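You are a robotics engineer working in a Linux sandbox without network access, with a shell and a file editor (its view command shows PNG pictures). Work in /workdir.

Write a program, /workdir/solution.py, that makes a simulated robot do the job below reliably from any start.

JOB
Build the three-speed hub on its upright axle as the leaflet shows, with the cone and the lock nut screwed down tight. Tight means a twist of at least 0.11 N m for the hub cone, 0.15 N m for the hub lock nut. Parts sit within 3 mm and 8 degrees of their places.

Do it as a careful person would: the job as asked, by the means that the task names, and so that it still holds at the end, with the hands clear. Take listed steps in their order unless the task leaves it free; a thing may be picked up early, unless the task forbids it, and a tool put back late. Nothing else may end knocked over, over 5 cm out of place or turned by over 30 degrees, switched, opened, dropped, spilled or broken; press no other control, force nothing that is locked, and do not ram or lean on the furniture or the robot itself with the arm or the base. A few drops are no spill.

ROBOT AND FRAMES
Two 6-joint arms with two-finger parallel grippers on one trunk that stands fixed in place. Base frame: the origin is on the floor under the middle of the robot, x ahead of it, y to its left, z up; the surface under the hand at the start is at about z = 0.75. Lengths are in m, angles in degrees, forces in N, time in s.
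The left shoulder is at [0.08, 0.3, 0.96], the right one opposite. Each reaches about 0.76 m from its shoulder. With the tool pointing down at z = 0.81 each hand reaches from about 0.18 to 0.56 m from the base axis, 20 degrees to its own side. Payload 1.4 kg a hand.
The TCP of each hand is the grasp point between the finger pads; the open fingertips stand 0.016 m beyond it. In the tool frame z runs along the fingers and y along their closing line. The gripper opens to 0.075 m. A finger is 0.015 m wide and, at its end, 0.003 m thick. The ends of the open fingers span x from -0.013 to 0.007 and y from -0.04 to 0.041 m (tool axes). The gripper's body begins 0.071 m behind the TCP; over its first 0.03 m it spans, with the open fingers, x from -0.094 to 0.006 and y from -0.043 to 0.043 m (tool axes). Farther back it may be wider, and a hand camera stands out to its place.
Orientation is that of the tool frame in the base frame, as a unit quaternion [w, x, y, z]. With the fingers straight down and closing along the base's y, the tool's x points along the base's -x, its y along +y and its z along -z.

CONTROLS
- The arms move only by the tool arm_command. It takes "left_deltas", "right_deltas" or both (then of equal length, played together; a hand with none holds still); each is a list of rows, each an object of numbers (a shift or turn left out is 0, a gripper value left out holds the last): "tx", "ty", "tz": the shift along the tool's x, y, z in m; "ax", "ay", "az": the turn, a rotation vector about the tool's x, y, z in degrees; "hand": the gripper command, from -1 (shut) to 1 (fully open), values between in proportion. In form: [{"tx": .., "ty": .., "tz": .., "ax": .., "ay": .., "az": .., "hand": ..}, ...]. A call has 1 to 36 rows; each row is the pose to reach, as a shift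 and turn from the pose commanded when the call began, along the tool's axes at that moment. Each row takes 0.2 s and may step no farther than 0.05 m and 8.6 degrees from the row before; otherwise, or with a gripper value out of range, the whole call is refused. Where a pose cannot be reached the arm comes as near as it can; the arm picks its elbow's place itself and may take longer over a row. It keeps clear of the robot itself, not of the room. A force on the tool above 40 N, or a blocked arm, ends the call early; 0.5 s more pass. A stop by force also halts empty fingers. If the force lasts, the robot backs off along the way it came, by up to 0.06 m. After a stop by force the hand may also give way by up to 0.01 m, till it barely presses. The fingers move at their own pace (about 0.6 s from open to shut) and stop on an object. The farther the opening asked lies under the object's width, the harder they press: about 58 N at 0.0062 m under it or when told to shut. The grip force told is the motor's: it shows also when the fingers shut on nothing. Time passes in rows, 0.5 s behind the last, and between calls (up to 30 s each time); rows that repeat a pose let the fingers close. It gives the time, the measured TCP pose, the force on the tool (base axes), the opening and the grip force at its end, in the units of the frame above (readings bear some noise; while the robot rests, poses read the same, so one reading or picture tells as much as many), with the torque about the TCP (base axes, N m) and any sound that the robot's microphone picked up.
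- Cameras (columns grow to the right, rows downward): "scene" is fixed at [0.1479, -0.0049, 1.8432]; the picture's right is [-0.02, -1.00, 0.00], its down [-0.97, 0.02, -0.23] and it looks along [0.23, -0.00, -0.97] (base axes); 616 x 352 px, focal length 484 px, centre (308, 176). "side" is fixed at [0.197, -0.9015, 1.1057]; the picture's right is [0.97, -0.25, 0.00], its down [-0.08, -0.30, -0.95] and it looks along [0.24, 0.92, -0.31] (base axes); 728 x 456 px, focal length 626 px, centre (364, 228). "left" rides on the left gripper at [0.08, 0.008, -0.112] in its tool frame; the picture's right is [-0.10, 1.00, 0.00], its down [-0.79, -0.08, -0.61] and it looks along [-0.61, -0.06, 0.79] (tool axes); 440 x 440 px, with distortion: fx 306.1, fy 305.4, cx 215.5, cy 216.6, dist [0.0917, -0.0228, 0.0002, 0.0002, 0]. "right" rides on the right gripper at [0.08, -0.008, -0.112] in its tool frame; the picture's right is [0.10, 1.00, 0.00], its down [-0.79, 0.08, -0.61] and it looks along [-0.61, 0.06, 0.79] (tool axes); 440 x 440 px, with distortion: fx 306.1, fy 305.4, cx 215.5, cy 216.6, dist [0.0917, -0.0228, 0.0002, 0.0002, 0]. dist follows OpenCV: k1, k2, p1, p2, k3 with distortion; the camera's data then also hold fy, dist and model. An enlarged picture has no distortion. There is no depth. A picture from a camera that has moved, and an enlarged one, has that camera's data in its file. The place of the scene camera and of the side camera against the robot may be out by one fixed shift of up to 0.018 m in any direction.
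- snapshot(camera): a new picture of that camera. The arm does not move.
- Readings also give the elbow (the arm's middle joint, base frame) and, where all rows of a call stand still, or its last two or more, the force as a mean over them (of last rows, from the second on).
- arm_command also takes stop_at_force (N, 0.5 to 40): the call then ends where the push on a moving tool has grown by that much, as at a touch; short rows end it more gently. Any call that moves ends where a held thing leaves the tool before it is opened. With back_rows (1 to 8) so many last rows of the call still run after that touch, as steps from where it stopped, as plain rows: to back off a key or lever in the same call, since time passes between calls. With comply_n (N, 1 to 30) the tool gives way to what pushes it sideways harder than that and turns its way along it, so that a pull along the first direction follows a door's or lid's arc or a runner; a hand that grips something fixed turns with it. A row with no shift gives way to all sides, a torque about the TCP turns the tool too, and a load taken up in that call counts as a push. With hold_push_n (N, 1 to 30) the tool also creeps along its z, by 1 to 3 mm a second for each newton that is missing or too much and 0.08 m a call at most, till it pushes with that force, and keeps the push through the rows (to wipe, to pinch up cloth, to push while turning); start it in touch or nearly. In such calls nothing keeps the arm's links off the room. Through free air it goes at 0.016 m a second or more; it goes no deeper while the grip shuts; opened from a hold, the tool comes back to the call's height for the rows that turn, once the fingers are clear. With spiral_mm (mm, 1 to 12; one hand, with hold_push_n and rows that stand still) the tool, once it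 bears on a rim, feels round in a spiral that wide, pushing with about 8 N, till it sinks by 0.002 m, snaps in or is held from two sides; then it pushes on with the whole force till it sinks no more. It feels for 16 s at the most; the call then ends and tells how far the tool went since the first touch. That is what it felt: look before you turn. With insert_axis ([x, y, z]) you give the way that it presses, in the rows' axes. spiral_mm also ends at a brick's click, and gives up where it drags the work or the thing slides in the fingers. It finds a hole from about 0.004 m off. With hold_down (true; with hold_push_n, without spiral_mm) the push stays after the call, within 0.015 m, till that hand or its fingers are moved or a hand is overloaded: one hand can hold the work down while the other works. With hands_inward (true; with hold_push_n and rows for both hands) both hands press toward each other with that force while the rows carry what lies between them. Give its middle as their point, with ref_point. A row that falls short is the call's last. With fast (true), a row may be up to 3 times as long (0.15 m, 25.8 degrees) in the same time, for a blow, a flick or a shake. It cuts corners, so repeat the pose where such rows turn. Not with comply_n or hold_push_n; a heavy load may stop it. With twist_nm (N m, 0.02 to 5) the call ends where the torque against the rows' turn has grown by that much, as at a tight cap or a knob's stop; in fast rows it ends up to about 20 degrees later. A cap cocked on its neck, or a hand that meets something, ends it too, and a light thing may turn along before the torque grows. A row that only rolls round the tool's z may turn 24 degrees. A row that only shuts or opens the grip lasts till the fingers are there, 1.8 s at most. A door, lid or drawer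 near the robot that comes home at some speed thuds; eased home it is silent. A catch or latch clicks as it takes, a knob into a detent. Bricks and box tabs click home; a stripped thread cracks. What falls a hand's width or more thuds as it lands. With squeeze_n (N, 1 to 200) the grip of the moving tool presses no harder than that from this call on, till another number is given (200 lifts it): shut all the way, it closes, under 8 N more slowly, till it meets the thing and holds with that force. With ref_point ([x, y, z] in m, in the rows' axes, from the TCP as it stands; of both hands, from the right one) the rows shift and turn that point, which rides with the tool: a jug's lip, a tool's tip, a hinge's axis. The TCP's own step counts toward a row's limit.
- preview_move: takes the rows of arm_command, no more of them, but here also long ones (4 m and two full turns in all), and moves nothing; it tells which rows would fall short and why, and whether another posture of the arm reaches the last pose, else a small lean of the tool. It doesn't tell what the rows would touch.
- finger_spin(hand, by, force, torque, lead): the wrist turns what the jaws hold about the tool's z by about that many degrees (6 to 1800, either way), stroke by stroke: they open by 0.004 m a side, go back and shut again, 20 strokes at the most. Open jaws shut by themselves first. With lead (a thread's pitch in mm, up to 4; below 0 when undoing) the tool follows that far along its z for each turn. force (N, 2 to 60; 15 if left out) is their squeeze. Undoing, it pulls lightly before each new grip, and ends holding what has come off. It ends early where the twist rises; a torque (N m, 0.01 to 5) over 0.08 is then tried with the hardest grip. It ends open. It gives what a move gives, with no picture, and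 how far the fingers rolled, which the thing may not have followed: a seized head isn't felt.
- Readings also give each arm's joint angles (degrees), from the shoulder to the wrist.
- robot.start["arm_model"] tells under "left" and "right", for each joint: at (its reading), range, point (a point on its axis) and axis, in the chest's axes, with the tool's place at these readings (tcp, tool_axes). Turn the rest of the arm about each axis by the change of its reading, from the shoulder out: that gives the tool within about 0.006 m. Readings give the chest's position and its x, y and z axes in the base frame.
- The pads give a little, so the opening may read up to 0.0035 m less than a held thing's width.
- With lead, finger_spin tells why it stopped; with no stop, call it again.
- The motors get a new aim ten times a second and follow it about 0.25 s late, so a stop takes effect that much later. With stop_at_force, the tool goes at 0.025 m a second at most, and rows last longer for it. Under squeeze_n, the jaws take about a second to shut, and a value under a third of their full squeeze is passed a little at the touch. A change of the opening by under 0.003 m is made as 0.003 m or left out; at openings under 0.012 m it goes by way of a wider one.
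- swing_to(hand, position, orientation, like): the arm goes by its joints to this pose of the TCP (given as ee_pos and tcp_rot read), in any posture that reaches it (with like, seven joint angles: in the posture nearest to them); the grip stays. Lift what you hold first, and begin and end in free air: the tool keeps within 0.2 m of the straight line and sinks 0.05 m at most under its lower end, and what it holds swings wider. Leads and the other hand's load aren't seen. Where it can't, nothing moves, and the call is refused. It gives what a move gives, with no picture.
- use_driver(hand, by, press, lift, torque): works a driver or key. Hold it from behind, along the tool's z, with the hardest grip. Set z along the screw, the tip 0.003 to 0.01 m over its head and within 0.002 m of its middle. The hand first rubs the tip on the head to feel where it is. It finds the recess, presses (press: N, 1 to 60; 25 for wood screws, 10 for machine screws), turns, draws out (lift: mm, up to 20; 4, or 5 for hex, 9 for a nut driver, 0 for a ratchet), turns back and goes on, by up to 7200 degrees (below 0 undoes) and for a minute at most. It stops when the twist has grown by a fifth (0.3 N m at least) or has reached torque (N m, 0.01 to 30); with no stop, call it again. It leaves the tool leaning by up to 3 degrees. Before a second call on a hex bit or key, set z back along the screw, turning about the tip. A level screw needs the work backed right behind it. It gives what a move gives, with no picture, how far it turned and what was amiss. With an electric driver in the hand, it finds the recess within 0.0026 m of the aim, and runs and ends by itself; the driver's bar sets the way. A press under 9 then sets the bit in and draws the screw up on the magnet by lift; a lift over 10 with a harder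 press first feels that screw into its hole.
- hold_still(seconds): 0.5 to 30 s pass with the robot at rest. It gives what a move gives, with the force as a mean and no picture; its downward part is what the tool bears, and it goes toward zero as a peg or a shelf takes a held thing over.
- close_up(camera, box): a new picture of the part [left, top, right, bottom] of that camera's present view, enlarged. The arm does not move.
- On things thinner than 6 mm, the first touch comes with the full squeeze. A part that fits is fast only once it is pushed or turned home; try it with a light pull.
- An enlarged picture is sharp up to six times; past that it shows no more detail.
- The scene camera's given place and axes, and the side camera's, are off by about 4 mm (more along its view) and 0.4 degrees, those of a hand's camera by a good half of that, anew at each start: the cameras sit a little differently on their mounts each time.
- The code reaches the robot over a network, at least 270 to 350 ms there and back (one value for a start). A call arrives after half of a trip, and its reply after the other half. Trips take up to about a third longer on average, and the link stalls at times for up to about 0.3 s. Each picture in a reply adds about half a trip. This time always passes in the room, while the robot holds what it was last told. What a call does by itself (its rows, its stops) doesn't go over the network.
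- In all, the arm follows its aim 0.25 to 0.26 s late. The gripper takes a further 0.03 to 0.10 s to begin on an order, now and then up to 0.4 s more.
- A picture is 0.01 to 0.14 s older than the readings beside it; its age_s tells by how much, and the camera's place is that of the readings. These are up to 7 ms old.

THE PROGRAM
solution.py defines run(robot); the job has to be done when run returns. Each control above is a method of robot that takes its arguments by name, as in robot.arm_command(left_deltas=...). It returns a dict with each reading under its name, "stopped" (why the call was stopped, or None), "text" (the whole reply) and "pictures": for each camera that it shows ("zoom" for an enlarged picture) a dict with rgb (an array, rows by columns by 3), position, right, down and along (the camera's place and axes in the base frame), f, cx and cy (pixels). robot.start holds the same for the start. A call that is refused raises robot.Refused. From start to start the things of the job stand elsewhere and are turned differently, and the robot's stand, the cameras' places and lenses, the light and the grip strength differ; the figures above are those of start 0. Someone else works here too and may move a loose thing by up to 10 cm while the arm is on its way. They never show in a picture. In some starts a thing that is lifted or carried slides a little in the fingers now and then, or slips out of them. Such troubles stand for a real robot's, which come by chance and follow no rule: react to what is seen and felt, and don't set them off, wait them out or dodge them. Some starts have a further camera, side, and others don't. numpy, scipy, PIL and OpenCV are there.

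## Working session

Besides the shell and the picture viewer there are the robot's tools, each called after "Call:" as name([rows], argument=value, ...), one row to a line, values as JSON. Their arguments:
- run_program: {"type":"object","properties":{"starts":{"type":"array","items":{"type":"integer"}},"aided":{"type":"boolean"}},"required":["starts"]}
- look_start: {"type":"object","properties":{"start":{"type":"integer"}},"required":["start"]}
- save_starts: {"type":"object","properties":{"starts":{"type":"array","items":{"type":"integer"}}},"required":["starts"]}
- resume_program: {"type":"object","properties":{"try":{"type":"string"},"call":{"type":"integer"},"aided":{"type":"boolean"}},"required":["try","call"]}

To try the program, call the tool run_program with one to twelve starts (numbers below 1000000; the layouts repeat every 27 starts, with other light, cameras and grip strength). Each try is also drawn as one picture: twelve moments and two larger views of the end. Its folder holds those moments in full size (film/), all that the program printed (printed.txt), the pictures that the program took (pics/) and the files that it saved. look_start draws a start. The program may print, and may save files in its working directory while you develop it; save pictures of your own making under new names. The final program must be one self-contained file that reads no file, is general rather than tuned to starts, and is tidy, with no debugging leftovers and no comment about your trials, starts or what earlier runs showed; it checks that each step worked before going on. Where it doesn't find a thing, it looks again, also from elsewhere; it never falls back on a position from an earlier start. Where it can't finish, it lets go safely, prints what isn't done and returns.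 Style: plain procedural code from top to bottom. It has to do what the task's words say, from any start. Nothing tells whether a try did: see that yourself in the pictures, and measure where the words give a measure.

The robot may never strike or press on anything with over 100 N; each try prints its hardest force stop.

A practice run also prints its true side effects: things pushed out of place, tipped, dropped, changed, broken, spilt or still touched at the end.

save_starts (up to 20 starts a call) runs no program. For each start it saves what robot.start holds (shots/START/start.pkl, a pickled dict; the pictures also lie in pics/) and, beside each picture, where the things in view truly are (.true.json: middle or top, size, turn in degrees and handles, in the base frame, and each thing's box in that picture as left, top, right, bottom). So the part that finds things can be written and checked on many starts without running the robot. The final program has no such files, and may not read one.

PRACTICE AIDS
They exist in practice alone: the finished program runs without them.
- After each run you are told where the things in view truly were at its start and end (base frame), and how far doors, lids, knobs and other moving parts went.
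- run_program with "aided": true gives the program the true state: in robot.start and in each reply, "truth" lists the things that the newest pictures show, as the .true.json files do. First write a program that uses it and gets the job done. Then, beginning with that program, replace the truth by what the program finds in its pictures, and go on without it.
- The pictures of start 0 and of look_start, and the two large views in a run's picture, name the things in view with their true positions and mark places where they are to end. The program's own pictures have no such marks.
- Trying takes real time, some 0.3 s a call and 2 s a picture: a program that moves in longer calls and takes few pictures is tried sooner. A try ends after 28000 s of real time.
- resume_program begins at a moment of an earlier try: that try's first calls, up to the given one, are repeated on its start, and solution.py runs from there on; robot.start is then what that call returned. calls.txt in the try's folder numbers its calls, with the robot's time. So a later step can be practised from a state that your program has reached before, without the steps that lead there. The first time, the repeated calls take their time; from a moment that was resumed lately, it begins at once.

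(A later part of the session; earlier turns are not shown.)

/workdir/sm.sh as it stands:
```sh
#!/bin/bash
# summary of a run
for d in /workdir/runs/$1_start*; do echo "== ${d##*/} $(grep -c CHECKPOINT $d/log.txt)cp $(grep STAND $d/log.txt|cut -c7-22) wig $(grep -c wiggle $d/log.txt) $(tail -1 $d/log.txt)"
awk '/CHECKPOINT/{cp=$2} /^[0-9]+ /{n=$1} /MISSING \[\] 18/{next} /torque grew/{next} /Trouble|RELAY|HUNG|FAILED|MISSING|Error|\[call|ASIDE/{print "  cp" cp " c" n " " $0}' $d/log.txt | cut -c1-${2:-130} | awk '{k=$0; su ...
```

```bash
cd /workdir && cat src/h_plan.py src/k_main.py zdev.py x8.py
```

```text
# ---------------------------------------------------------------- choosing how to hold a part

FINGER_GAP = 4.0
CROSSING = 150.0  # how far a hand may reach into the other's half
PITCHES = (0, 10, 20, 25, 30, 35, 40, 45, 50)
TIP, SUN = (AXLE_TIP, 1.6), (SUN_TOP, 0.9)
# For each kind: the heights of its underside at which it has to be lined up, each with the millimetres allowed; its seat's height.
GATES = {LARGE_CAGE.name: (TIP, SUN), DRIVER.name: (TIP, SUN), BALL_RING.name: ((AXLE_TIP, 4), (54, 0.6)), SPRING.name: (TIP, SUN),
         CLUTCH.name: (TIP, SUN), CARRIER.name: (TIP, SUN), PLANET.name: ((99, 0.5),), GEAR_RING.name: ((AXLE_TIP, 4), (92, 0.7)),
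         PLATE.name: (TIP, (99, 0.5)), PAWL.name: ((109, 0.5),), SHELL.name: ((AXLE_TIP, 4), (92, 0.7)),
         SMALL_CAGE.name: ((AXLE_TIP, 0.7),), CONE.name: ((AXLE_TIP, 0.6),), SPACER.name: ((AXLE_TIP, 0.7),), NUT.name: ((AXLE_TIP, 0.6),)}
SEATS = {LARGE_CAGE.name: 28.3, DRIVER.name: 29.6, BALL_RING.name: 38.4, SPRING.name: 54.7, CLUTCH.name: 63.4, CARRIER.name: 72,
         PLANET.name: 79.7, GEAR_RING.name: 49.4, PLATE.name: 91.8, PAWL.name: 99.7, SHELL.name: 42.5, SMALL_CAGE.name: 121.7,
         CONE.name: 130, SPACER.name: 140.2, NUT.name: 148.2}
# The twists in N m at which screwing stops: well above tight, well below what harms the thread.
TWISTS = {CONE.name: 0.2, NUT.name: 0.26}
# Parts that go onto pins: the kind that carries the pins, and the seats in its frame.
PINNED = {PLANET.name: (CARRIER, PLANET_PINS), PAWL.name: (PLATE, [T @ spin(6) for T in PAWL_PINS]),
          PLATE.name: (CARRIER, [spin(angle) @ pose((0, 0, 20)) for angle in (0, 120, 240)])}


def fitted(job, kind):
    return [part for part in job.parts if part.kind is kind and part.fitted]


def lying(job, kind):
    return [part for part in job.parts if part.kind is kind and not part.fitted]


def free_pins(job, kind):
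    """The part whose pins take this kind, and the free seats on it."""
    if kind.name not in PINNED:
        return None, []
    base, seats = PINNED[kind.name]
    return fitted(job, base)[0], [seat for seat in seats if not any(part.seat is seat for part in fitted(job, kind))]


def width_of(kind, grip):
    return 8.0 if kind is PAWL and grip % 180 == 0 else kind.width


def hold_of(kind, grip, pitch):
    """The tool's pose in a part's frame: the pads' lowest corner at the foot of the band, the part amid the pads."""
    low, high = kind.band
    slope, height = np.tan(np.radians(pitch)), min(5, (high - low) / 2 + 1)
    front = 13 * np.cos(np.radians(pitch)) + (height - 13 * np.sin(np.radians(pitch))) * np.tan(np.radians(30 - pitch))
    front = min(front, height / max(slope, 0.01))
    T = tool_pose((0, 0, 0), grip, pitch)
    foot = (kind.middle, 0, low + max(0, -13 * np.sin(np.radians(pitch))))
    return pose(foot - toward(grip) * (front - height * slope) / 2 - apply(T, (6, 0, 15))) @ T


def line_of_sight(arm):
    eye = arm.stated_mount[:3, 3]
    return convex(np.r_[box(*[(-3, 3)] * 3) + eye, box(*[(-5, 5)] * 3) + 0.3 * eye + (0, 0, 6)])


def best_grips(job, arm, part, at, pitch, grips, most=1):
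    """The grips by which the arm can take a part that lies at a pose, the most natural first, with their costs."""
    if arm.outward * at[1, 3] < -CROSSING:
        return []
    points = obstacles(job, arm, part, parking_pose(other_arm(job, arm)))
    points, sight = points[np.linalg.norm(points[:, :2] - at[:2, 3], axis=1) < 230], line_of_sight(arm)
    turns = {grip: abs(wrap(heading(at[:, 0]) + grip - bearing(arm, at[:3, 3]))) for grip in grips}
    found = []
    for grip in sorted((grip for grip in grips if turns[grip] < 115), key=turns.get):
        if len(found) >= most and turns[grip] / 40 > sorted(found)[most - 1][0]:
            break
        T = at @ hold_of(part.kind, grip, pitch)
        solids, gap = gripper_solids(width_of(part.kind, grip) + 2 * FINGER_GAP) + (sight,), 50
        for height in (0, 15, 40, 80):
            gap = min(gap, clearance(job, raised(T, height), solids, points, floor=False)) if gap > 2.5 else gap
        if gap > 2.5 and reaches(arm, T) and reaches(arm, raised(T, 45)):
            found.append((turns[grip] / 40 + max(0, 10 - gap) / 3, grip))
    return sorted(found)[:most]


def over_seat(job, kind, yaw, grip, height):
    """A part's pose at a height over its seat, when the hand holds it by grip and heads along yaw. Pins are on the near side."""
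    T = spin(yaw - grip)
    if kind is PAWL:
        T = T @ inverse(PINNED[kind.name][1][0])
        T = pose(-T[:3, 3]) @ spin(yaw - grip)
    if kind is PLANET:
        T = pose(-np.hypot(*PLANET_PINS[0][:2, 3]) * toward(yaw)) @ T
    return pose((*job.stand[:2, 3], TABLE + height - T[2, 3])) @ T


def base_turn(job, kind, yaw, grip):
    """The least turn of the pins' bearer that brings a free seat under a part brought along yaw, and that seat."""
    base, seats = free_pins(job, kind)
    T = inverse(job.stand) @ over_seat(job, kind, yaw, grip, 0)
    places = [inverse(job.stand) @ base.pose @ seat for seat in seats]
    turns = [wrap(heading(T[:, 3]) - heading(place[:, 3]) if kind is PLANET else heading(T[:, 0]) - heading(place[:, 0])) for place in places]
    best = int(np.argmin(np.abs(turns)))
    return turns[best], seats[best]


def best_berths(job, arm, kind, pitch):
    """The headings along which the arm can bring a part to its seat, the best watched first, with their costs."""
    watcher, gates = other_arm(job, arm), GATES[kind.name]
    points, solids = obstacles(job, arm, None, watcher.post), gripper_solids(kind.width + 2 * FINGER_GAP)
    natural, found = bearing(arm, job.stand[:3, 3]), []
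    for yaw in natural + np.arange(-50, 51, 10):
        poses = [over_seat(job, kind, yaw, 90, z) @ hold_of(kind, 90, pitch) for z in (gates[0][0] + 14, max(gates[-1][0] - 5, SEATS[kind.name]))]
        if all(reaches(arm, T) for T in poses) and min(clearance(job, T, solids, points) for T in poses) > (-3 if kind.name in PINNED else 0):
            found.append((abs(abs(yaw - yaw_of(watcher.post)) - 55) / 20 + abs(yaw - natural) / 40, yaw))
    return sorted(found)


def choose_way(job, part, at, berths):
    """The cheapest way to take a part from a pose straight to its seat, or None."""
    kind, ways = part.kind, []
    liked = 42 if SEATS[kind.name] < 45 and kind is not SHELL else 30
    for arm in job.arms:
        for pitch in sorted(PITCHES, key=lambda pitch: abs(pitch - liked)):
            if (arm.side, pitch) not in berths:
                berths[arm.side, pitch] = best_berths(job, arm, kind, pitch)
            least = abs(pitch - liked) / 8 + extent(arm, at[:3, 3]) / 400 + 0.7 * job.tried.count((arm.side, pitch))
            if not berths[arm.side, pitch] or any(way.cost < least + berths[arm.side, pitch][0][0] for way in ways):
                continue
            for grip_cost, grip in best_grips(job, arm, part, at, pitch, [90] if kind is PAWL else kind.grips, 4 if kind is PLATE else 1):
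                for berth_cost, yaw in berths[arm.side, pitch]:
                    turn = abs(base_turn(job, kind, yaw, grip)[0]) if kind.name in PINNED else 0
                    cost = least + grip_cost + berth_cost + (1.5 + turn / 120 if turn > 6 else 0)
                    ways.append(SimpleNamespace(cost=cost, arm=arm, pitch=pitch, grip=grip, yaw=yaw))
    return min(ways, key=lambda way: way.cost, default=None)


def free_spots(job, part):
    """Places on the table to put a part down between two grips, the roomiest and nearest to the robot's middle first."""
    points = obstacles(job, job.arms[0], part, pose((0, 0, 3000)))[:, :2]
    spots = [np.array([x, y]) for x in range(300, 481, 20) for y in job.stand[1, 3] + np.arange(-240, 241, 20)]
    rooms = [np.linalg.norm(points - spot, axis=1).min() - part.kind.radius for spot in spots]
    chosen = []
    for _, k in sorted((np.hypot(spot[0] - 380, spot[1]) / 5 - min(room, 70), k) for k, (spot, room) in enumerate(zip(spots, rooms)) if room > 25):
        if all(np.linalg.norm(spots[k] - other) > 70 for other in chosen):
            chosen.append(spots[k])
    return chosen[:8]


def choose_relay(job, part, berths):
    """A way to put a part down where it can be taken anew for its seat, or None."""
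    kind = part.kind
    picks = [(cost + abs(pitch - 20) / 15 + extent(arm, part.pose[:3, 3]) / 400 + job.tried.count((arm.side, pitch)), arm, pitch, grip)
             for arm in job.arms for pitch in (-20, -10) + PITCHES
             for cost, grip in best_grips(job, arm, part, part.pose, pitch, kind.grips, 2 if kind is PAWL else 1)]
    for spot in free_spots(job, part):
        hopeless = set()
        for _, arm, pitch, grip in sorted(picks, key=lambda pick: pick[0])[:8]:
            for turn in (0, 30, -30, 60, -60, 90, -90):
                yaw = round((bearing(arm, spot) + turn - grip) / 15) * 15
                at, key = pose((*spot, TABLE), (0, 0, yaw)) @ pose((-kind.middle, 0, 0)), yaw % 360 if kind is PAWL else 0
                if key not in hopeless and best_grips(job, arm, part, at, pitch, [grip]):
                    if choose_way(job, part, at, berths):
                        return SimpleNamespace(arm=arm, pitch=pitch, grip=grip, at=at)
                    hopeless.add(key)
    return None


def swing_range(job, arm, part, pitch):
    """The widest run of headings along which the arm can hold a part that sits on the axle, with the other arm parked."""
    points, solids = obstacles(job, arm, part, parking_pose(other_arm(job, arm))), gripper_solids(part.kind.width + 2 * FINGER_GAP)
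    points = points[(np.linalg.norm(points[:, :2] - part.pose[:2, 3], axis=1) > 40) | (points[:, 2] > TABLE + AXLE_TIP - 3)]
    natural, ends = bearing(arm, part.pose[:3, 3]), []
    for sense in (-1, 1):
        angle = 0
        while abs(angle) <= 75:
            T = pose(part.pose[:3, 3]) @ hold_of(part.kind, natural + angle, pitch)
            if not (reaches(arm, T, 5) and reaches(arm, raised(T, 14), 1)) or clearance(job, T, solids, points) < 4:
                break
            angle += 5 * sense
        ends.append(natural + angle - 5 * sense)
    return ends


def choose_swing(job, part, least=30):
    """The arm, the pitch and the headings for turning a part on the axle."""
    options = [(arm, pitch, *swing_range(job, arm, part, pitch)) for arm in job.arms for pitch in (25, 30, 35, 40, 45)]
    arm, pitch, low, high = max(options, key=lambda option: min(option[3] - option[2], 130) - option[1] / 2)
    if high - low < least:
        raise Trouble(f"no arm can turn the {part.kind.name}")
    return SimpleNamespace(arm=arm, pitch=pitch, low=low, high=high)
# ---------------------------------------------------------------- the steps of the job

def over_hub(job, T):
    return np.linalg.norm(T[:2, 3] - job.stand[:2, 3]) < 45


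def above_seat(part):
    return part.pose[2, 3] - TABLE - SEATS[part.kind.name]


def seat_held_part(job, arm):
    """Lowers the held part onto the hub and lets it go there."""
    part = arm.held
    bring_home(job, arm)
    let_go(arm)
    part.fitted = True
    if part.kind.name not in TWISTS:
        part.pose = raised(part.pose, -above_seat(part))


def fit_part(job, part, way):
    """Takes a part from the table to its seat."""
    kind, arm, watcher = part.kind, way.arm, other_arm(job, way.arm)
    note("WAY", kind.name, arm.side, way.pitch, way.grip, way.yaw, way.cost)
    job.tried.append((arm.side, way.pitch))
    base, seat, yaw = free_pins(job, kind)[0], None, way.yaw
    if base is not None:
        watch(job, watcher)
        look_at_hub(job, watcher, base, 0, 10)
        turn = base_turn(job, kind, yaw, way.grip)[0]
        if abs(turn) > 6:
            turn_on_axle(job, base, turn)
        turn, seat = base_turn(job, kind, yaw, way.grip)
        yaw -= turn
    part.base, part.seat = base, seat
    take(job, arm, part, way.grip, way.pitch)
    watch(job, watcher)
    travel(job, arm, over_seat(job, kind, yaw, way.grip, GATES[kind.name][0][0] + 12) @ inverse(arm.grip))
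    look_in_hand(job, arm)
    seat_held_part(job, arm)


def fetch(job, kind):
    """Brings a part of this kind to the hub or, if no hand can do that in one go, to a better place on the table."""
    if not lying(job, kind):
        search(job)
    parts, berths = lying(job, kind), {}
    if not parts:
        raise Trouble(f"no {kind.name} is to be seen")
    ways = [(way, part) for part in parts if (way := choose_way(job, part, part.pose, berths))]
    if ways:
        way, part = min(ways, key=lambda option: option[0].cost)
        return fit_part(job, part, way)
    for part in parts:
        relay = choose_relay(job, part, berths)
        if relay is not None:
            note("RELAY", kind.name, relay.arm.side, relay.pitch, relay.grip, relay.at[:2, 3])
            job.tried.append((relay.arm.side, relay.pitch))
            take(job, relay.arm, part, relay.grip, relay.pitch)
            return put_down(job, relay.arm, relay.at)
    raise Trouble(f"no hand can take the {kind.name}")


def find_on_hub(job, part):
    """Measures with both cameras how high a part sits on its axle or pin. Tells whether it is there at all."""
    arms = sorted(job.arms, key=at_post)
    for arm in arms:
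        watch(job, arm)
    if max(look_at_hub(job, arm, part, rise, twist) for arm, rise, twist in zip(arms[::-1], (9, 3), (25, 5))) > 0.5:
        return True
    half = (GATES[part.kind.name][0][0] + 2 - SEATS[part.kind.name]) / 2
    for arm in arms:
        part.pose = raised(part.pose, half - above_seat(part))
        if look_at_hub(job, arm, part, half + 1.5, 0 if part.kind.period < 60 else 15) > 0.5:
            return True
    return False


def reseat(job, part):
    """Takes hold of a part that hangs above its seat and brings it down."""
    way, kind = choose_swing(job, part, 0), part.kind
    yaws = heading(part.pose[:, 0]) + np.array([90] if kind is PAWL else kind.grips)
    yaw = yaws[np.abs(wrap(yaws - (heading(job.stand[:3, 3] - part.pose[:3, 3]) if kind is PLANET else (way.low + way.high) / 2))).argmin()]
    arm = way.arm
    straddle(job, way, part, wrap(yaw))
    steer(arm, grip_pose(arm, part, yaw, way.pitch), 1.0)
    set_fingers(arm, 0, squeeze_n=200)
    if not -4.5 < arm.width - kind.width < 2.5:
        raise Trouble(f"the fingers missed the {kind.name}")
    arm.held, arm.grip, part.fitted = part, inverse(arm.bias @ tool_now(arm)) @ part.pose, False
    watch(job, other_arm(job, arm))
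    seat_held_part(job, arm)


def secure(job, part):
    """Checks a part that has been put on the hub, and works it home if need be. Tells whether it is done."""
    if not find_on_hub(job, part):
        raise Lost(part, "is not on the hub")
    threaded = part.kind.name in TWISTS
    if threaded and above_seat(part) < 8:
        screw_down(job, part)
        if find_on_hub(job, part) and above_seat(part) < 1.2:
            return True
        raise Trouble(f"the {part.kind.name} is tight short of its seat")
    if above_seat(part) < 1.6:
        return True
    note("HUNG", part.kind.name, above_seat(part))
    reseat(job, part)
    return False


def set_aside(job, arm):
    """Lifts the held part clear and sets it down on a free spot of the table."""
    part, hold = arm.held, inverse(arm.grip)
    rise = AXLE_TIP + 10 if over_hub(job, held_pose(arm)) else 20
    if held_height(arm) < rise:
        move(arm, raised(arm.aim, rise - held_height(arm) + 6), step=8)
    for spot in free_spots(job, part):
        at = pose((*spot, TABLE), (0, 0, bearing(arm, spot) - yaw_of(hold))) @ pose((-part.kind.middle, 0, 0))
        if best_grips(job, arm, part, at, pitch_of(hold), [round(yaw_of(hold)) % 360]):
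            return put_down(job, arm, at)
    raise Trouble(f"there is no room to put the {part.kind.name} down")


def free_hands(job):
    """Empties both hands without dropping anything, and parks them."""
    for arm in sorted(job.arms, key=lambda arm: arm.aim[2, 3]):
        if arm.held:
            set_aside(job, arm)
        elif arm.opening == 0 and arm.width > 3:
            ease(arm)
            set_fingers(arm, arm.width + 2 * FINGER_GAP)
        if arm.aim[2, 3] < TABLE + AXLE_TIP + 20 and reaches(arm, raised(arm.aim, 25), 1):
            move(arm, raised(arm.aim, 25), step=8, settle=0)
        park(job, arm)


def look_again(job, part):
    """Looks for a part that got lost: on the hub if it was lost over it, then on the table round there."""
    place = middle_of(part)
    if over_hub(job, part.pose):
        part.pose, part.fitted = job.stand if part.base is None else part.base.pose @ part.seat, True
        part.pose = raised(part.pose, -above_seat(part))
        job.parts.append(part)
        if find_on_hub(job, part):
            return
        job.parts.pop()
    search(job, place)
    search(job)


def build(job, kind):
    """Does one step of the leaflet, setting right what goes wrong on the way. Tells whether it got done."""
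    before, job.tried = len(fitted(job, kind)), []
    lost, upset = None, False
    for _ in range(14):
        try:
            if upset:
                free_hands(job)
                upset = False
            if lost is not None:
                part, lost = lost, None
                look_again(job, part)
            if len(fitted(job, kind)) == before:
                fetch(job, kind)
            elif secure(job, part := next(part for part in fitted(job, kind) if not part.done)):
                part.done = True
                return True
        except Trouble as trouble:
            print(f"Trouble: {trouble}.")
            upset = True
            if isinstance(trouble, Lost):
                lost = trouble.part
                job.parts = [part for part in job.parts if part is not lost]
    return False

# ======== development harness
import pickle, time, os, traceback
np.set_printoptions(precision=2, suppress=True, linewidth=200)
class Tap:
    def __init__(s, robot):
        s.r = robot; s.start = robot.start; s.Refused = robot.Refused; s.n = 0; s.t = robot.start.get('t', 0); s.wall = 0; s.log = []
    def __getattr__(s, name):
        f = getattr(s.r, name)
        def call(**k):
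            t = time.time(); s.n += 1
            r = f(**k); s.wall += time.time() - t; s.t = r.get('t', s.t)
            if 'truth' in r and r['truth']: s.truth = r['truth']
            extra = [l for l in r['text'].split('\n') if any(w in l for w in ('sound', 'reach', 'heard', 'click', 'thud', 'crack', 'left the'))]
            if (r['stopped'] or extra) and name != 'preview_move': print('   [call %d %s] stopped=%s %s' % (s.n, name, r['stopped'], extra))
            return r
        return call
def new_job(robot):
    job = SimpleNamespace(arms=[make_arm(robot, s) for s in ('right', 'left')], parts=[], fixed_points=np.zeros((0, 3)), walls=TRUNK+(convex(box((-400,2000),(400,2000),(0,2000))),), leaflet=(), table=np.zeros((2,2)), foot=None, tried=[], stand=None, sightings=[])
    return job
def slim(view): return dict(rgb=view.rgb, f=view.f, centre=view.centre, stated=view.stated, eye=view.eye, tool=view.tool, side=view.arm.side, width=view.arm.width, mount=view.arm.mount)
NAMES={'large hub ball cage':LARGE_CAGE,'sprocket driver':DRIVER,'brass ball ring':BALL_RING,'red clutch spring':SPRING,'sliding clutch':CLUTCH,'planet carrier':CARRIER,'planet gear':PLANET,'toothed gear ring':GEAR_RING,'pawl plate':PLATE,'blue pawl':PAWL,'hub shell':SHELL,'small hub ball cage':SMALL_CAGE,'hub cone':CONE,'green axle spacer':SPACER,'hub lock nut':NUT}
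def fat(d):
    S=d['stated']; v=make_view(dict(rgb=d['rgb'],f=d['f'],cx=d['centre'][0]+.5,cy=d['centre'][1]+.5,right=S[:3,0],down=S[:3,1],along=S[:3,2],position=S[:3,3]/1000))
    v.eye=d['eye']; v.tool=d['tool']; v.hand=(gripper_solids(d['width'],0.8),inverse(d['mount'])); v.side=d['side']; v.arm=SimpleNamespace(width=d['width'],mount=d['mount'],side=d['side']); return v
NOTE=dict(n=0,robot=None)
def overlay(view,items,s=1,cols=((255,0,255),(0,255,255),(255,255,0),(0,255,0))):
    im=(255*(view.rgb/255.)**0.8).astype(np.uint8)
    for k,(shape,T,scr) in enumerate(items):
        p,d=visible_edges(view,shape,T,scr)
        for u in to_pixels(view,apply(T,p)).round().astype(int): im[u[1],u[0]]=cols[k%4]
    return im
def note(tag,*a):
    r=NOTE['robot']; n=r.n if r else 0
    if tag in('look','hand','anchor'):
        arm,view,kind,seen,found,d=a
        cv2.imwrite(f'n{n:04d}_{tag}.jpg',overlay(view,[(kind.shape,inverse(view.eye)@seen,[view.hand])])[...,::-1]); a=(arm.side,kind.name,round(found,2),d)
    if tag=='hub':
        cv2.imwrite(f'n{n:04d}_{tag}.jpg',overlay(a[0][0][0],[q[1:] for q in a[0]])[...,::-1]); a=a[1:]
    if tag=='measure':
        E,x,f=a; h=len(E)//2
        cv2.imwrite(f'n{n:04d}_{tag}.jpg',np.hstack([overlay(e[0][0],[q[1:] for q in e]) for e in (E[:h],E[h:])])[...,::-1]); a=(x.round(1),f)
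    if tag=='identify':
        view,parts=a
        cv2.imwrite(f'n{n:04d}_{tag}{len(os.listdir("."))}.jpg',overlay(view,[(p.kind.shape,inverse(view.eye)@p.pose,[]) for p in parts[:1]])[...,::-1]); a=['%s %.2f (%.2f %.2f) |'%(p.kind.name,p.score,p.fill,p.found) for p in parts[:2]]
    if tag=='scan':
        job,view,wood,looked,unknown=a
        m=np.dstack([wood*150+unknown*100,wood*120+taken_cells(job)*100,(looked&~wood)*200]).astype(np.uint8)[::-1,::-1]
        m=cv2.resize(m,None,fx=3,fy=3,interpolation=cv2.INTER_NEAREST)[:438]; im=view.rgb.copy(); im[known_pixels(job,view,5)]//=2
        cv2.imwrite(f'n{n:04d}_{tag}.jpg',np.hstack([im[:438],m])[...,::-1]); pickle.dump((slim(view),view.arm.grey),open(f'n{n:04d}_scan.pkl','wb'))
        a=(view.arm.side,view.tool[:3,3].round(),round(pitch_of(view.tool)),job.table.ravel(),job.foot and (job.foot[0][:2,3],round(heading(job.foot[0][:,0])),job.foot[1].round(2)),int(unknown.sum()))
    import re
    t=' '.join(str(round(v,2) if isinstance(v,float) else v) for v in a); t=re.sub(r' +',' ',t).replace('[ ','[').replace(' ]',']')
    print(n,round(r.t) if r else 0,tag,t,file=LOG(),flush=True)
def checkpoint(job,name):
    r=job.arms[0].robot; kinds=[p.kind for p in job.parts]
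    for a in job.arms: a.robot=None; a.reply={k:v for k,v in a.reply.items() if k!='pictures'}
    for p in job.parts: p.kind=p.kind.name
    pickle.dump((job,r.n,{k:v for k,v in r.start.items()}),open(f'cp_{name}.pkl','wb'))
    for a in job.arms: a.robot=r
    for p,k in zip(job.parts,kinds): p.kind=k
    print('CHECKPOINT',name,'call',r.n,'t',r.t,flush=True)
def restore(robot,path):
    job,robot.n,robot.start=pickle.load(open(path,'rb'))
    for a in job.arms: a.robot=robot
    for p in job.parts:
        p.kind=[k for k in ORDER if k.name==p.kind][0]
        if p.seat is not None: p.seat=min(PINNED[p.kind.name][1],key=lambda S:np.abs(S-p.seat).sum())
    return job

_LOG=[]
def LOG():
    if not _LOG: _LOG.append(open('log.txt','w'))
    return _LOG[0]
_print=print
def print(*a,**k):
    if 'file' in k: return _print(*a,**k)
    k.pop('flush',None); _print(*a,**k,file=LOG(),flush=True)
RESUME=None
def run(robot):
    cv2.setNumThreads(1)
    robot=Tap(robot); NOTE['robot']=robot; t0=time.time(); first=0
    try:
        if RESUME: job=restore(robot,'/workdir/runs/%s/cp_%d.pkl'%RESUME); first=RESUME[1]
        else:
            job=new_job(robot); calibrate(job); print('STAND',job.stand[:2,3],robot.t)
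            for a in job.arms: a.lookouts=lookouts(a)
            search(job,mapping=True)
            for a in job.arms: a.post=find_post(job,a)
            print('MISSING',[k.name for k in missing(job)],len(job.parts))
            checkpoint(job,'0')
        for n,k in list(enumerate(ORDER))[first:]:
            if not build(job,k): print('FAILED',n,k.name); break
            checkpoint(job,str(n+1))
        free_hands(job)
    except Exception: print(traceback.format_exc()[-1200:])
    print('calls',robot.n,'wall',round(time.time()-t0),'in calls',round(robot.wall),'cpu',round(time.process_time()))
```

```bash
cd /workdir && cat src/i_handle.py
```

```text
# ---------------------------------------------------------------- taking a part and letting it go

def screens_near(job, point, *without):
    """The things round a point that may hide it, as (shape, pose); the stand comes last."""
    without += tuple(arm.held for arm in job.arms)
    things = [(part.kind.shape, part.pose) for part in job.parts if all(part is not other for other in without)]
    return [(shape, T) for shape, T in things if np.linalg.norm(T[:2, 3] - point[:2]) < 130] + [(STAND + AXLE, job.stand)]


def look_at_part(job, arm, part, reach):
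    """Measures a lying part afresh with the arm's camera."""
    kind = part.kind
    middle = apply(part.pose, (kind.middle, 0, kind.height / 2))
    view = close_up(arm, middle, np.hypot(2 * kind.radius, kind.height) + 2 * reach + 8)
    spread, screens = (reach, reach, 1, 0.3, 0.3, 5 if kind.period else 0.01), screens_near(job, middle, part)
    seen, found = locate([view], kind.shape, part.pose, spread, reach, screens)
    if reach > 5 and kind.period >= 60:
        turned, better = fit_lying(view, kind, seen, 2, screens)
        if better > max(found + 0.03, 0.5):
            seen, found = turned, better
    note("look", arm, view, kind, seen, found, difference(seen, part.pose))
    if found < 0.42:
        raise Lost(part, "is not where it lay")
    part.pose = pose(seen[:3, 3], (0, 0, heading(seen[:, 0])))


def look_in_hand(job, arm):
    """Measures how the held part sits in the fingers."""
    kind = arm.held.kind
    view = close_up(arm, apply(tool_now(arm) @ arm.grip, (kind.middle, 0, kind.height / 2)), np.hypot(2 * kind.radius, kind.height) + 18)
    spread = np.array([2, 2, 2, 4, 4, 4 if kind.period else 0.01])
    seen, found = locate([view], kind.shape, view.tool @ arm.grip, spread, 5)
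    note("hand", arm, view, kind, seen, found, difference(seen, view.tool @ arm.grip))
    if found < 0.35:
        raise Trouble(f"the {kind.name} does not sit right in the fingers")
    arm.grip = inverse(view.tool) @ seen


def steer(arm, goal, within, tries=3):
    """Brings the tool to a pose nearby, aiming past it as far as the joints' friction and the load ask."""
    log = []
    for k in range(tries):
        error = difference(goal, tool_now(arm))
        log.append(error[:3])
        turned = np.abs(error[3:]).max() > 0.6
        if np.hypot(*error[:2]) < within and abs(error[2]) < 1 and not turned:
            break
        if not move(arm, nudged(arm.aim, error * np.repeat((1, turned), 3)), step=4, settle=0):
            raise Trouble(f"the {arm.side} hand met something")
    note("steer", *np.round(log, 1), np.round(difference(goal, tool_now(arm)), 1))


def take(job, arm, part, grip, pitch):
    """Picks a part up from the table."""
    kind, hold, width = part.kind, hold_of(part.kind, grip, pitch), width_of(part.kind, grip)
    above = kind.height - kind.band[0] + 12
    make_room(job, arm, raised(part.pose @ hold, above))
    set_fingers(arm, width + 2 * FINGER_GAP, squeeze_n=200)
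    travel(job, arm, raised(part.pose @ hold, above))
    planned = heading(part.pose[:, 0])
    look_at_part(job, arm, part, 15)
    turn = heading(part.pose[:, 0]) - planned
    if kind.period >= 60 and abs(wrap(turn, kind.period)) > 15:
        raise Trouble(f"the {kind.name} lies otherwise than thought")
    if kind.period:
        part.pose = part.pose @ spin(wrap(turn, kind.period) - turn)
    steer(arm, raised(part.pose @ hold, above - 5), 1.5, 2)
    if not move(arm, raised(arm.aim, 6 - above), step=7, settle=0):
        raise Trouble(f"the fingers met something on their way to the {kind.name}")
    for _ in range(3):
        steer(arm, part.pose @ hold, 0.9)
        look_at_part(job, arm, part, 3)
        if (np.abs(difference(part.pose @ hold, tool_now(arm))[:3]) < 1.3).all():
            break
    set_fingers(arm, 0)
    note("width", arm.width, arm.reply[arm.side + "_grasp_force"])
    if not -4.5 < arm.width - width < 2.5:
        raise Lost(part, "was missed by the fingers")
    arm.held, arm.grip, arm.bias = part, inverse(tool_now(arm)) @ part.pose, np.eye(4)
    arm.grip[1, 3] = inverse(hold)[1, 3]
    if not move(arm, raised(arm.aim, 24), step=8, settle=1):
        raise Trouble(f"the {kind.name} did not come up")
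    look_in_hand(job, arm)


def held_pose(arm):
    return arm.bias @ tool_now(arm) @ arm.grip


def held_height(arm):
    return held_pose(arm)[2, 3] - TABLE


def ease(arm):
    """Takes back what the tool is aimed below its place, so that it does not spring down when it comes free."""
    pressed = tool_now(arm)[2, 3] - arm.aim[2, 3]
    if pressed > 4:
        move(arm, raised(arm.aim, pressed - 2), settle=0)


def let_go(arm):
    """Opens the fingers a little and lifts them off the part."""
    ease(arm)
    part = arm.held
    part.pose, arm.held = held_pose(arm), None
    set_fingers(arm, arm.width + 1 + 2 * FINGER_GAP)
    move(arm, raised(tool_now(arm), part.kind.height - part.kind.band[0] + 12), step=8, settle=0)


def lower(arm, height, step, guided=0.0):
    """Lowers the held part to a height, kept on its line for the first guided millimetres. Tells whether it got there."""
    line, log = held_pose(arm), []
    slack = 12.0 - max(0, tool_now(arm)[2, 3] - arm.aim[2, 3])
    while (left := held_height(arm) - height) > 0.7 and slack > 0:
        off = (line - held_pose(arm))[:3, 3]
        down = np.clip(left, 2, step)
        if not move(arm, nudged(arm.aim, np.r_[0.7 * off[:2] * (off[2] < guided), -down, 0, 0, 0]), step=6, settle=0):
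            return False
        slack = min(12.0, slack - down + left - (held_height(arm) - height))
        log.append(np.r_[-(line - held_pose(arm))[:2, 3], held_height(arm), arm.reply[arm.side + "_force"][2]])
    note("lower", height, *np.round(log, 1))
    return left <= 0.7


def wiggle(arm, radius, twist=0.0):
    """Draws the aim once round a small circle, twisting to and fro, so that a part that bears on a rim finds its way in."""
    middle, angles = arm.aim, np.arange(0, 450, 45)
    sizes = np.minimum(np.minimum(np.arange(1, 11), np.arange(10, 0, -1)) / 2, 1)
    follow(arm, [nudged(middle, size * np.r_[radius * toward(angle), 0, 0, twist * np.sin(np.radians(2 * angle))])
                 for angle, size in zip(angles, sizes)] + [middle])
    note("wiggle", radius, held_height(arm), arm.reply[arm.side + "_force"])


def work_down(arm, height, step, guided=0.0, near=0.0):
    """Lowers the held part to a height, or to within near of it, wiggling it where it catches. Tells whether it got there."""
    wiggles = 0
    while not lower(arm, height, step, guided) and held_height(arm) > height + near:
        caught = held_height(arm)
        while held_height(arm) > caught - 1.5:
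            if wiggles == 4:
                return False
            wiggles += 1
            wiggle(arm, 1.5 + 1.5 * wiggles, 1.5 * wiggles if arm.held.kind in (PLATE, GEAR_RING, PLANET, CARRIER, CLUTCH) else 0)
        guided = 0
    return True


def put_down(job, arm, at):
    """Sets the held part down on the table."""
    part = arm.held
    make_room(job, arm, raised(at, 25) @ inverse(arm.grip))
    travel(job, arm, raised(at, 25) @ inverse(arm.grip))
    arm.bias = np.eye(4)
    lower(arm, -3, 7)
    let_go(arm)
    part.pose = pose((*part.pose[:2, 3], TABLE), (0, 0, heading(part.pose[:, 0])))
    look_at_part(job, arm, part, 6)


# ---------------------------------------------------------------- lining a part up, with the other hand's camera watching

def find_post(job, arm):
    """The pose from which the arm watches the axle without being in the way."""
    target, points = apply(job.stand, (0, 0, 100)), np.r_[job.fixed_points, apply(job.stand, SHELL.studs)]
    options = [(abs(turn) / 12 + abs(pitch - 32) / 10 + abs(distance - 400) / 35, bearing(arm, target) + turn, pitch, distance)
               for turn in range(-30, 31, 6) for pitch in (26, 32, 38, 44) for distance in (350, 375, 400, 430)]
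    for _, yaw, pitch, distance in sorted(options):
        T = viewpoint(arm, target, yaw, pitch, distance, np.tan(np.radians(52.5 - pitch - 34)))
        if reaches(arm, T, 5) and clearance(job, T, gripper_solids(WIDEST), points) > 15:
            return T
    raise Trouble(f"the {arm.side} arm has no place to watch from")


def make_room(job, arm, goal):
    """Parks the other arm unless it stands at its post and this arm's goal is well away from there."""
    other = other_arm(job, arm)
    if not at_post(other) or arm.outward * (goal[1, 3] - other.aim[1, 3]) < 200:
        park(job, other)


def at_post(arm):
    return arm.post is not None and np.abs(difference(arm.aim, arm.post)).max() < 1


def watch(job, arm):
    """Takes the arm to its post and ties its camera to the stand."""
    if at_post(arm) and arm.opening == WIDEST:
        return
    if arm.adrift:
        park(job, arm)
    travel(job, arm, arm.post, settle=1)
    set_fingers(arm, WIDEST)
    view, worker = close_up(arm, apply(job.stand, (0, 0, 60)), 220), other_arm(job, arm)
    screens = screens_near(job, job.stand[:3, 3])[:-1] + [(gripper_solids(worker.width, 0.8), tool_now(worker))]
    seen, found = locate([view], STAND + AXLE, job.stand, (2, 2, 2, 0.2, 0.2, 0.2), 4, screens, (1.5, 0.7, 0.4))
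    note("anchor", arm, view, SimpleNamespace(shape=STAND + AXLE, name="stand"), seen, found, difference(seen, job.stand))
    arm.bias = job.stand @ inverse(seen) if found > 0.4 else np.eye(4)


def set_pose(job, part, T):
    """Gives a part of the hub a new pose; what sits on its pins goes along."""
    for other in job.parts:
        if other.fitted and other.base is part:
            set_pose(job, other, T @ inverse(part.pose) @ other.pose)
    part.pose = T


def measure(job, arm, base=None):
    """Sees the held part and what it goes onto (the axle, or the part base) with both cameras. Returns its pose."""
    watcher, kind = other_arm(job, arm), arm.held.kind
    focus = apply(tool_now(arm) @ arm.grip, (kind.middle, 0, kind.height / 2 - 6))
    field = max(2 * kind.radius + 18, kind.height + 32, 0 if base is None else 56)
    own, other = close_up(arm, focus, field), close_up(watcher, focus, field + 20)
    screens = screens_near(job, focus, base)[:-1]

    def unpack(x):
        tool = pose(x[6:9]) @ arm.bias @ own.tool
        return tool, nudged(tool @ arm.grip, x[:6]), job.stand if base is None else nudged(base.pose, x[12:])

    def layout(x):
        tool, held, target = unpack(x)
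        entries = []
        for view, eye in ((own, tool @ arm.mount), (other, pose(x[9:12]) @ watcher.bias @ other.eye)):
            back = inverse(eye)
            shapes = [(kind.shape, back @ held), (AXLE, back @ job.stand)] + ([] if base is None else [(base.kind.shape, back @ target)])
            covers = [(shape, back @ T) for shape, T in screens] + [view.hand] + ([] if view is own else [(own.hand[0], back @ tool)])
            entries += [(view, shape, T, covers + shapes[:k] + shapes[k + 1:]) for k, (shape, T) in enumerate(shapes)]
        return entries

    spread = np.r_[0.6, 0.6, 0.6, 1.5, 1.5, 1.5 if kind.period else 0.01, 1, 1, 1, 0.4, 0.4, 0.4, [] if base is None else (0.5, 0.5, 0.3, 0.3, 0.3, 2)]
    x, _, found = fit_edges(layout, spread)
    tool, held, target = unpack(x)
    note("measure", layout(x), x, np.array(found))
    if found[0] < 0.3:
        raise Trouble(f"the {kind.name} is not seen in the fingers")
    arm.bias, arm.grip = tool @ inverse(own.tool), inverse(tool) @ held
    if base is not None:
        set_pose(job, base, target)
    return held


def line_up(job, arm, height, tolerance):
    """Brings the held part upright over its seat, its underside at a height."""
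    part = arm.held
    base = part.base if height < AXLE_TIP else None
    for tries in range(9):
        held = measure(job, arm, base)
        seat = job.stand if part.base is None else part.base.pose @ part.seat
        goal = pose((*seat[:2, 3], TABLE + height), (0, 0, heading((seat if part.kind in (PLATE, PAWL) else held)[:, 0])))
        error = difference(goal, held)
        note("line up", error)
        if np.hypot(*error[:2]) < tolerance * (1 + tries / 8) and abs(error[2]) < max(2, tolerance) and np.abs(error[3:]).max() < 1.2 * (1 + tries / 8):
            return
        steer(arm, inverse(arm.bias) @ nudged(held_pose(arm), error) @ inverse(arm.grip), tolerance * 0.7)
    raise Trouble(f"the {part.kind.name} can't be lined up")


def deepest(job, arm):
    """How low the held part can be brought before the hand meets the axle or the hub."""
    kind, height = arm.held.kind, held_height(arm)
    points, solids = obstacles(job, arm), gripper_solids(kind.width + FINGER_GAP)
    tool = raised(arm.bias @ tool_now(arm), -height)
    least = min(2.0, clearance(job, raised(tool, height), solids, points) - 0.5)
    while height > SEATS[kind.name] and clearance(job, raised(tool, height - 1), solids, points) > least:
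        height -= 1
    return max(height, SEATS[kind.name] + 4 * (kind is SMALL_CAGE))


def bring_home(job, arm):
    """Takes the held part from over the axle or its pin down to its seat, or as near to it as the hand can go."""
    kind = arm.held.kind
    for gate, tolerance in GATES[kind.name]:
        if held_height(arm) < gate - 3:
            continue
        if held_height(arm) > gate + 20:
            work_down(arm, gate + 7, 35, near=3)
        for _ in range(4):
            line_up(job, arm, gate + 3.5, tolerance)
            if work_down(arm, max(gate - 5, deepest(job, arm)), 3, 4):
                break
            move(arm, raised(tool_now(arm), 9), step=6, settle=0)
        else:
            raise Trouble(f"the {kind.name} does not go on")
    if kind in (CONE, NUT):
        lower(arm, SEATS[kind.name], 7)
    else:
        work_down(arm, deepest(job, arm), 10, near=2)


def look_at_hub(job, arm, part, rise=2.0, twist=5.0):
    """Measures a part on the hub against the axle, searching within rise and twist. Returns the share of its edges found."""
    kind, other = part.kind, other_arm(job, arm)
    focus = apply(part.pose, (kind.middle, 0, kind.height / 2 + 8))
    view = close_up(arm, focus, max(2 * kind.radius, kind.height + 2 * rise) + 40)
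    screens = screens_near(job, focus, part)[:-1] + [(gripper_solids(other.width, 0.8), tool_now(other))]
    spread = np.r_[0.4, 0.4, 2, 1, 1, 4 if kind.period else 0.01, np.full(3, 0.4 if at_post(arm) else 1.5)]
    bias = arm.bias if at_post(arm) else np.eye(4)
    seat = job.stand if part.base is None else part.base.pose @ part.seat
    upright = pose((*seat[:2, 3], part.pose[2, 3]), (0, 0, heading(part.pose[:, 0])))

    def layout(x, start):
        back = inverse(pose(x[6:]) @ bias @ view.eye)
        shapes = [(kind.shape, back @ nudged(start, x[:6])), (AXLE, back @ job.stand)]
        covers = [(shape, back @ T) for shape, T in screens] + [view.hand]
        return [(view, shape, T, covers + [shapes[1 - k]]) for k, (shape, T) in enumerate(shapes)]

    twist = min(twist, kind.period / 2)
    starts = [raised(upright, z) @ spin(turn) for z in np.arange(-(rise // 1.5), rise // 1.5 + 1) * 1.5
              for turn in np.arange(-(twist // 5), twist // 5 + 1) * 5]
    starts = sorted(starts, key=lambda start: -edge_score(*layout(np.zeros(9), start)[0]))[:2]
    fits = [(start, *fit_edges(lambda x: layout(x, start), spread)) for start in starts]
    start, x, _, found = max(fits, key=lambda fit: fit[3][0])
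    note("hub", layout(x, start), kind.name, np.r_[difference(nudged(start, x[:6]), job.stand)[:3], lean_of(nudged(start, x[:6])), heading(nudged(start, x[:6])[:, 0])], x[6:], np.array(found))
    if found[0] > 0.35:
        arm.bias = bias if at_post(arm) else pose(x[6:])
        set_pose(job, part, nudged(start, x[:6]))
    return found[0]


# ---------------------------------------------------------------- turning things about the axle

def grip_pose(arm, part, yaw, pitch):
    return inverse(arm.bias) @ pose(part.pose[:3, 3]) @ hold_of(part.kind, yaw, pitch)


def swing(arm, part, pitch, first, last, lead=0.0, **options):
    """Swings the hand about the axle from one heading to another, sinking by lead for each turn clockwise."""
    offset = arm.aim[:3, 3] - grip_pose(arm, part, first, pitch)[:3, 3]
    yaws = np.linspace(first, last, int(np.ceil(abs(last - first) / 7.5)) + 1)[1:]
    return follow(arm, [pose(offset * (0, 0, 1) + UP * lead * (yaw - first) / 360) @ grip_pose(arm, part, yaw, pitch) for yaw in yaws], **options)


def straddle(job, way, part, yaw):
    """Brings the open fingers down on both sides of a part that sits on the axle."""
    arm, kind = way.arm, part.kind
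    park(job, other_arm(job, arm))
    set_fingers(arm, kind.width + 2 * FINGER_GAP)
    arm.bias = np.eye(4)
    above = min(kind.height - kind.band[0] + 8, 14)
    travel(job, arm, raised(grip_pose(arm, part, yaw, way.pitch), above))
    look_at_hub(job, arm, part)
    steer(arm, raised(grip_pose(arm, part, yaw, way.pitch), above - 4), 1.5, 2)
    move(arm, raised(arm.aim, 5 - above), step=5, settle=0)


def stroke(job, way, part, first, last, squeeze, lead=0.0, **options):
    """Grips a part on the axle, turns it, and lets it go. Returns the turn, and whether a growing twist ended it."""
    arm, kind = way.arm, part.kind
    steer(arm, grip_pose(arm, part, first, way.pitch), 1.5)
    set_fingers(arm, 0, squeeze_n=squeeze)
    note("grip", arm.width, arm.reply[arm.side + "_grasp_force"], arm.reply[arm.side + "_ft_torque"])
    if not -4.5 < arm.width - kind.width < 3.5:
        raise Trouble(f"the fingers missed the {kind.name}")
    start = yaw_of(tool_now(arm))
    swing(arm, part, way.pitch, first, last, lead, **options)
    turned, stopped = wrap(yaw_of(tool_now(arm)) - start), "torque grew" in (arm.reply["stopped"] or "")
    note("stroke", turned, arm.reply[arm.side + "_ft_torque"], arm.reply[arm.side + "_force"], arm.width, difference(tool_now(arm), arm.aim), arm.reply["stopped"])
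    set_fingers(arm, kind.width + 2 * FINGER_GAP)
    set_pose(job, part, raised(part.pose, lead * turned / 360) @ spin(turned))
    return turned, stopped


def leave_hub(job, arm):
    move(arm, raised(arm.aim, 16), step=8, settle=0)
    park(job, arm)


def turn_on_axle(job, part, angle):
    """Turns the carrier or the pawl plate by its rim."""
    way, goal = choose_swing(job, part), heading(part.pose[:, 0]) + angle
    at = None
    for _ in range(8):
        left = wrap(goal - heading(part.pose[:, 0]))
        if abs(left) < 5:
            break
        middle, half = (way.low + way.high) / 2, np.clip(left, way.low - way.high, way.high - way.low) / 2
        if at is None:
            straddle(job, way, part, middle - half)
        else:
            swing(way.arm, part, way.pitch, at, middle - half)
        stroke(job, way, part, middle - half, middle + half, 15)
        at = middle + half
        look_at_hub(job, way.arm, part, 0, 10)
    leave_hub(job, way.arm)


def screw_down(job, part):
    """Screws the cone or the nut down, stroke by stroke, until it sits on its seat and twice withstands the twist."""
    way, kind = choose_swing(job, part), part.kind
    note("swing", way.arm.side, way.pitch, way.low, way.high)
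    at, tight = None, 0
    for _ in range(int(10 * 360 / min(way.high - way.low - 30, 120)) + 4):
        first = way.high - ((way.high - heading(part.pose[:, 0])) % 60 if kind is NUT else 0)
        if at is None:
            straddle(job, way, part, first)
        else:
            swing(way.arm, part, way.pitch, at, first)
        turned, stopped = stroke(job, way, part, first, max(way.low, first - 40) if tight else way.low, 32, LEAD, twist_nm=TWISTS[kind.name])
        at = first + turned
        look_at_hub(job, way.arm, part, 1.5, 30)
        tight = tight + 1 if stopped and (not tight or turned > -25) else 0
        if tight == 2:
            break
    leave_hub(job, way.arm)
    if tight < 2:
        raise Trouble(f"the {kind.name} does not come tight")
```

```bash
cd /workdir && ./sm.sh 025 150 40; grep -E "FOUND|MISSING|STAND" runs/025_start2/log.txt | head -30; ls runs/025_start2 | grep -v '^n' | head -30
```

```text
== 025_start1 3cp [437.57  -7.67]  wig 8 calls 1208 wall 1518 in calls 1273 cpu 201
  cp0 c116 116 181 RELAY large ball cage left -10 350 [320. -27.67]
  cp2 c356 Trouble: the brass ball ring is not on the hub.
  cp2 c507 Trouble: no brass ball ring is to be seen.
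     x11
  cp2 c1207 FAILED 2 brass ball ring
== 025_start2 11cp [392.69  52.08]  wig 81 calls 1557 wall 3738 in calls 3532 cpu 169
  cp c99 MISSING [] 19
  cp5 c406 Trouble: the right arm has no clear way.
  cp5 c520 Trouble: the planet carrier does not go on.
  cp6 c606 Trouble: the planet gear is not where it lay.
  cp6 c640    [call 643 arm_command] stopped=stopped in row 4 (left hand): the force on the tool passed its limit at 40 N (the readings are from after
  cp6 c640 Trouble: the left hand met something.
  cp7 c835 Trouble: the planet gear does not go on.
  cp7 c869    [call 871 arm_command] stopped=stopped in row 11 (right hand): the force on the tool passed its limit at 40 N (the readings are from aft
  cp7 c869 Trouble: the right hand met something.
  cp8 c982    [call 984 arm_command] stopped=stopped in row 5 (left hand): the force on the tool passed its limit at 40 N (the readings are from after
  cp8 c982 Trouble: the left hand met something.
  cp8 c990 Trouble: the planet gear is not where it lay.
  cp10 c1135 Trouble: the fingers missed the planet carrier.
     x3
  cp10 c1206    [call 1207 arm_command] stopped=stopped in row 1 (left hand): the force on the tool passed its limit at 40 N (the readings are from af
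  cp10 c1215 Trouble: the fingers missed the planet carrier.
     x6
  cp10 c1515 Trouble: the pawl plate does not go on.
  cp10 c1554    [call 1555 arm_command] stopped=None ['left hand out of reach, approached as far as the arm can: row 3 (row 3: the arm would meet the 
  cp10 c1554 Trouble: the left arm was stopped on its way: None.
  cp10 c1554    [call 1556 arm_command] stopped=None ['right hand out of reach, approached as far as the arm can: row 2 (row 2: the arm would meet the
  cp10 c1554 Trouble: the right arm was stopped on its way: None.
  cp10 c1554 FAILED 10 pawl plate
  cp10 c1554    [call 1557 arm_command] stopped=None ['right hand out of reach, approached as far as the arm can: row 1 (row 1: the arm would meet the
  cp10 c1554     raise Trouble(f"the {arm.side} arm was stopped on its way: {arm.reply['stopped']}")
  cp10 c1554 <run_path>.Trouble: the right arm was stopped on its way: None
== 025_start6 7cp [449.28 -12.75]  wig 1 calls 442 wall 540 in calls 434 cpu 71
  cp6 c427    [call 428 arm_command] stopped=None ['right hand out of reach, approached as far as the arm can: row 4 (row 4: the arm would meet the ot
  cp6 c427 Trouble: the right arm was stopped on its way: None.
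  cp6 c427    [call 429 arm_command] stopped=None ['left hand out of reach, approached as far as the arm can: row 1 (row 1: the arm would meet the oth
  cp6 c427 Trouble: the left arm was stopped on its way: None.
  cp6 c427    [call 430 arm_command] stopped=None ['left hand out of reach, approached as far as the arm can: row 1 (row 1: the arm would meet the oth
  cp6 c427 Trouble: the left arm was stopped on its way: None.
  cp6 c427    [call 431 arm_command] stopped=None ['left hand out of reach, approached as far as the arm can: row 1 (row 1: the arm would meet the oth
  cp6 c427 Trouble: the left arm was stopped on its way: None.
  cp6 c427    [call 432 arm_command] stopped=None ['left hand out of reach, approached as far as the arm can: row 1 (row 1: the arm would meet the oth
  cp6 c427 Trouble: the left arm was stopped on its way: None.
  cp6 c427    [call 433 arm_command] stopped=None ['left hand out of reach, approached as far as the arm can: row 1 (row 1: the arm would meet the oth
  cp6 c427 Trouble: the left arm was stopped on its way: None.
  cp6 c427    [call 434 arm_command] stopped=None ['left hand out of reach, approached as far as the arm can: row 1 (row 1: the arm would meet the oth
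  cp6 c427 Trouble: the left arm was stopped on its way: None.
  cp6 c427    [call 435 arm_command] stopped=None ['left hand out of reach, approached as far as the arm can: row 1 (row 1: the arm would meet the oth
  cp6 c427 Trouble: the left arm was stopped on its way: None.
  cp6 c427    [call 436 arm_command] stopped=None ['left hand out of reach, approached as far as the arm can: row 1 (row 1: the arm would meet the oth
  cp6 c427 Trouble: the left arm was stopped on its way: None.
  cp6 c427    [call 437 arm_command] stopped=None ['left hand out of reach, approached as far as the arm can: row 1 (row 1: the arm would meet the oth
  cp6 c427 Trouble: the left arm was stopped on its way: None.
  cp6 c427    [call 438 arm_command] stopped=None ['left hand out of reach, approached as far as the arm can: row 1 (row 1: the arm would meet the oth
  cp6 c427 Trouble: the left arm was stopped on its way: None.
  cp6 c427    [call 439 arm_command] stopped=None ['left hand out of reach, approached as far as the arm can: row 1 (row 1: the arm would meet the oth
  cp6 c427 Trouble: the left arm was stopped on its way: None.
  cp6 c427    [call 440 arm_command] stopped=None ['left hand out of reach, approached as far as the arm can: row 1 (row 1: the arm would meet the oth
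  cp6 c427 Trouble: the left arm was stopped on its way: None.
  cp6 c427    [call 441 arm_command] stopped=None ['left hand out of reach, approached as far as the arm can: row 1 (row 1: the arm would meet the oth
  cp6 c427 Trouble: the left arm was stopped on its way: None.
  cp6 c427 FAILED 6 planet gear
  cp6 c427    [call 442 arm_command] stopped=None ['left hand out of reach, approached as far as the arm can: row 1 (row 1: the arm would meet the oth
  cp6 c427     raise Trouble(f"the {arm.side} arm was stopped on its way: {arm.reply['stopped']}")
  cp6 c427 <run_path>.Trouble: the left arm was stopped on its way: None
STAND [392.69  52.08] 79.0
65 85 FOUND sprocket driver [459.6 159.11] 22.42 0.63
65 85 FOUND lock nut [397.39 129.52] -1.06 0.45
66 85 FOUND gear ring [372.59 140.41] 0.0 0.48
67 85 FOUND large ball cage [438.76 331.19] -0.0 0.76
67 85 FOUND planet gear [434.04 376.68] -7.15 0.57
68 85 FOUND sliding clutch [482.84 454.56] 131.26 0.72
69 85 FOUND planet gear [337.35 217.57] 0.17 0.59
70 85 FOUND planet gear [366.29 364.16] 37.65 0.57
75 101 FOUND pawl plate [542.15 -284.32] 127.49 0.69
76 101 FOUND red spring [258.68 14.13] -0.0 0.73
77 101 FOUND small ball cage [277.42 -127.01] 0.0 0.81
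78 101 FOUND green spacer [324.52 51.69] -0.0 0.81
79 101 FOUND blue pawl [324.15 -93.05] -12.91 0.85
79 101 FOUND lock nut [349.17 -52.36] -16.75 0.72
80 101 FOUND blue pawl [322.96 -261.35] -120.79 0.71
86 120 FOUND brass ball ring [300.08 346.99] -0.0 0.7
90 128 FOUND planet carrier [196.52 115.4] 97.97 0.68
91 128 FOUND hub cone [480.98 -59.44] 0.0 0.68
99 147 FOUND hub shell [233.2 -257.5] -0.0 0.55
MISSING [] 19
612 889 FOUND planet gear [286.11 245.66] 33.89 0.6
997 1482 FOUND planet gear [435.64 -186.08] -3.03 0.71
calls.txt
cp_0.pkl
cp_1.pkl
cp_10.pkl
cp_2.pkl
cp_3.pkl
cp_4.pkl
cp_5.pkl
cp_6.pkl
cp_7.pkl
cp_8.pkl
cp_9.pkl
film
film.png
log.txt
pics
printed.txt
solution.py
```

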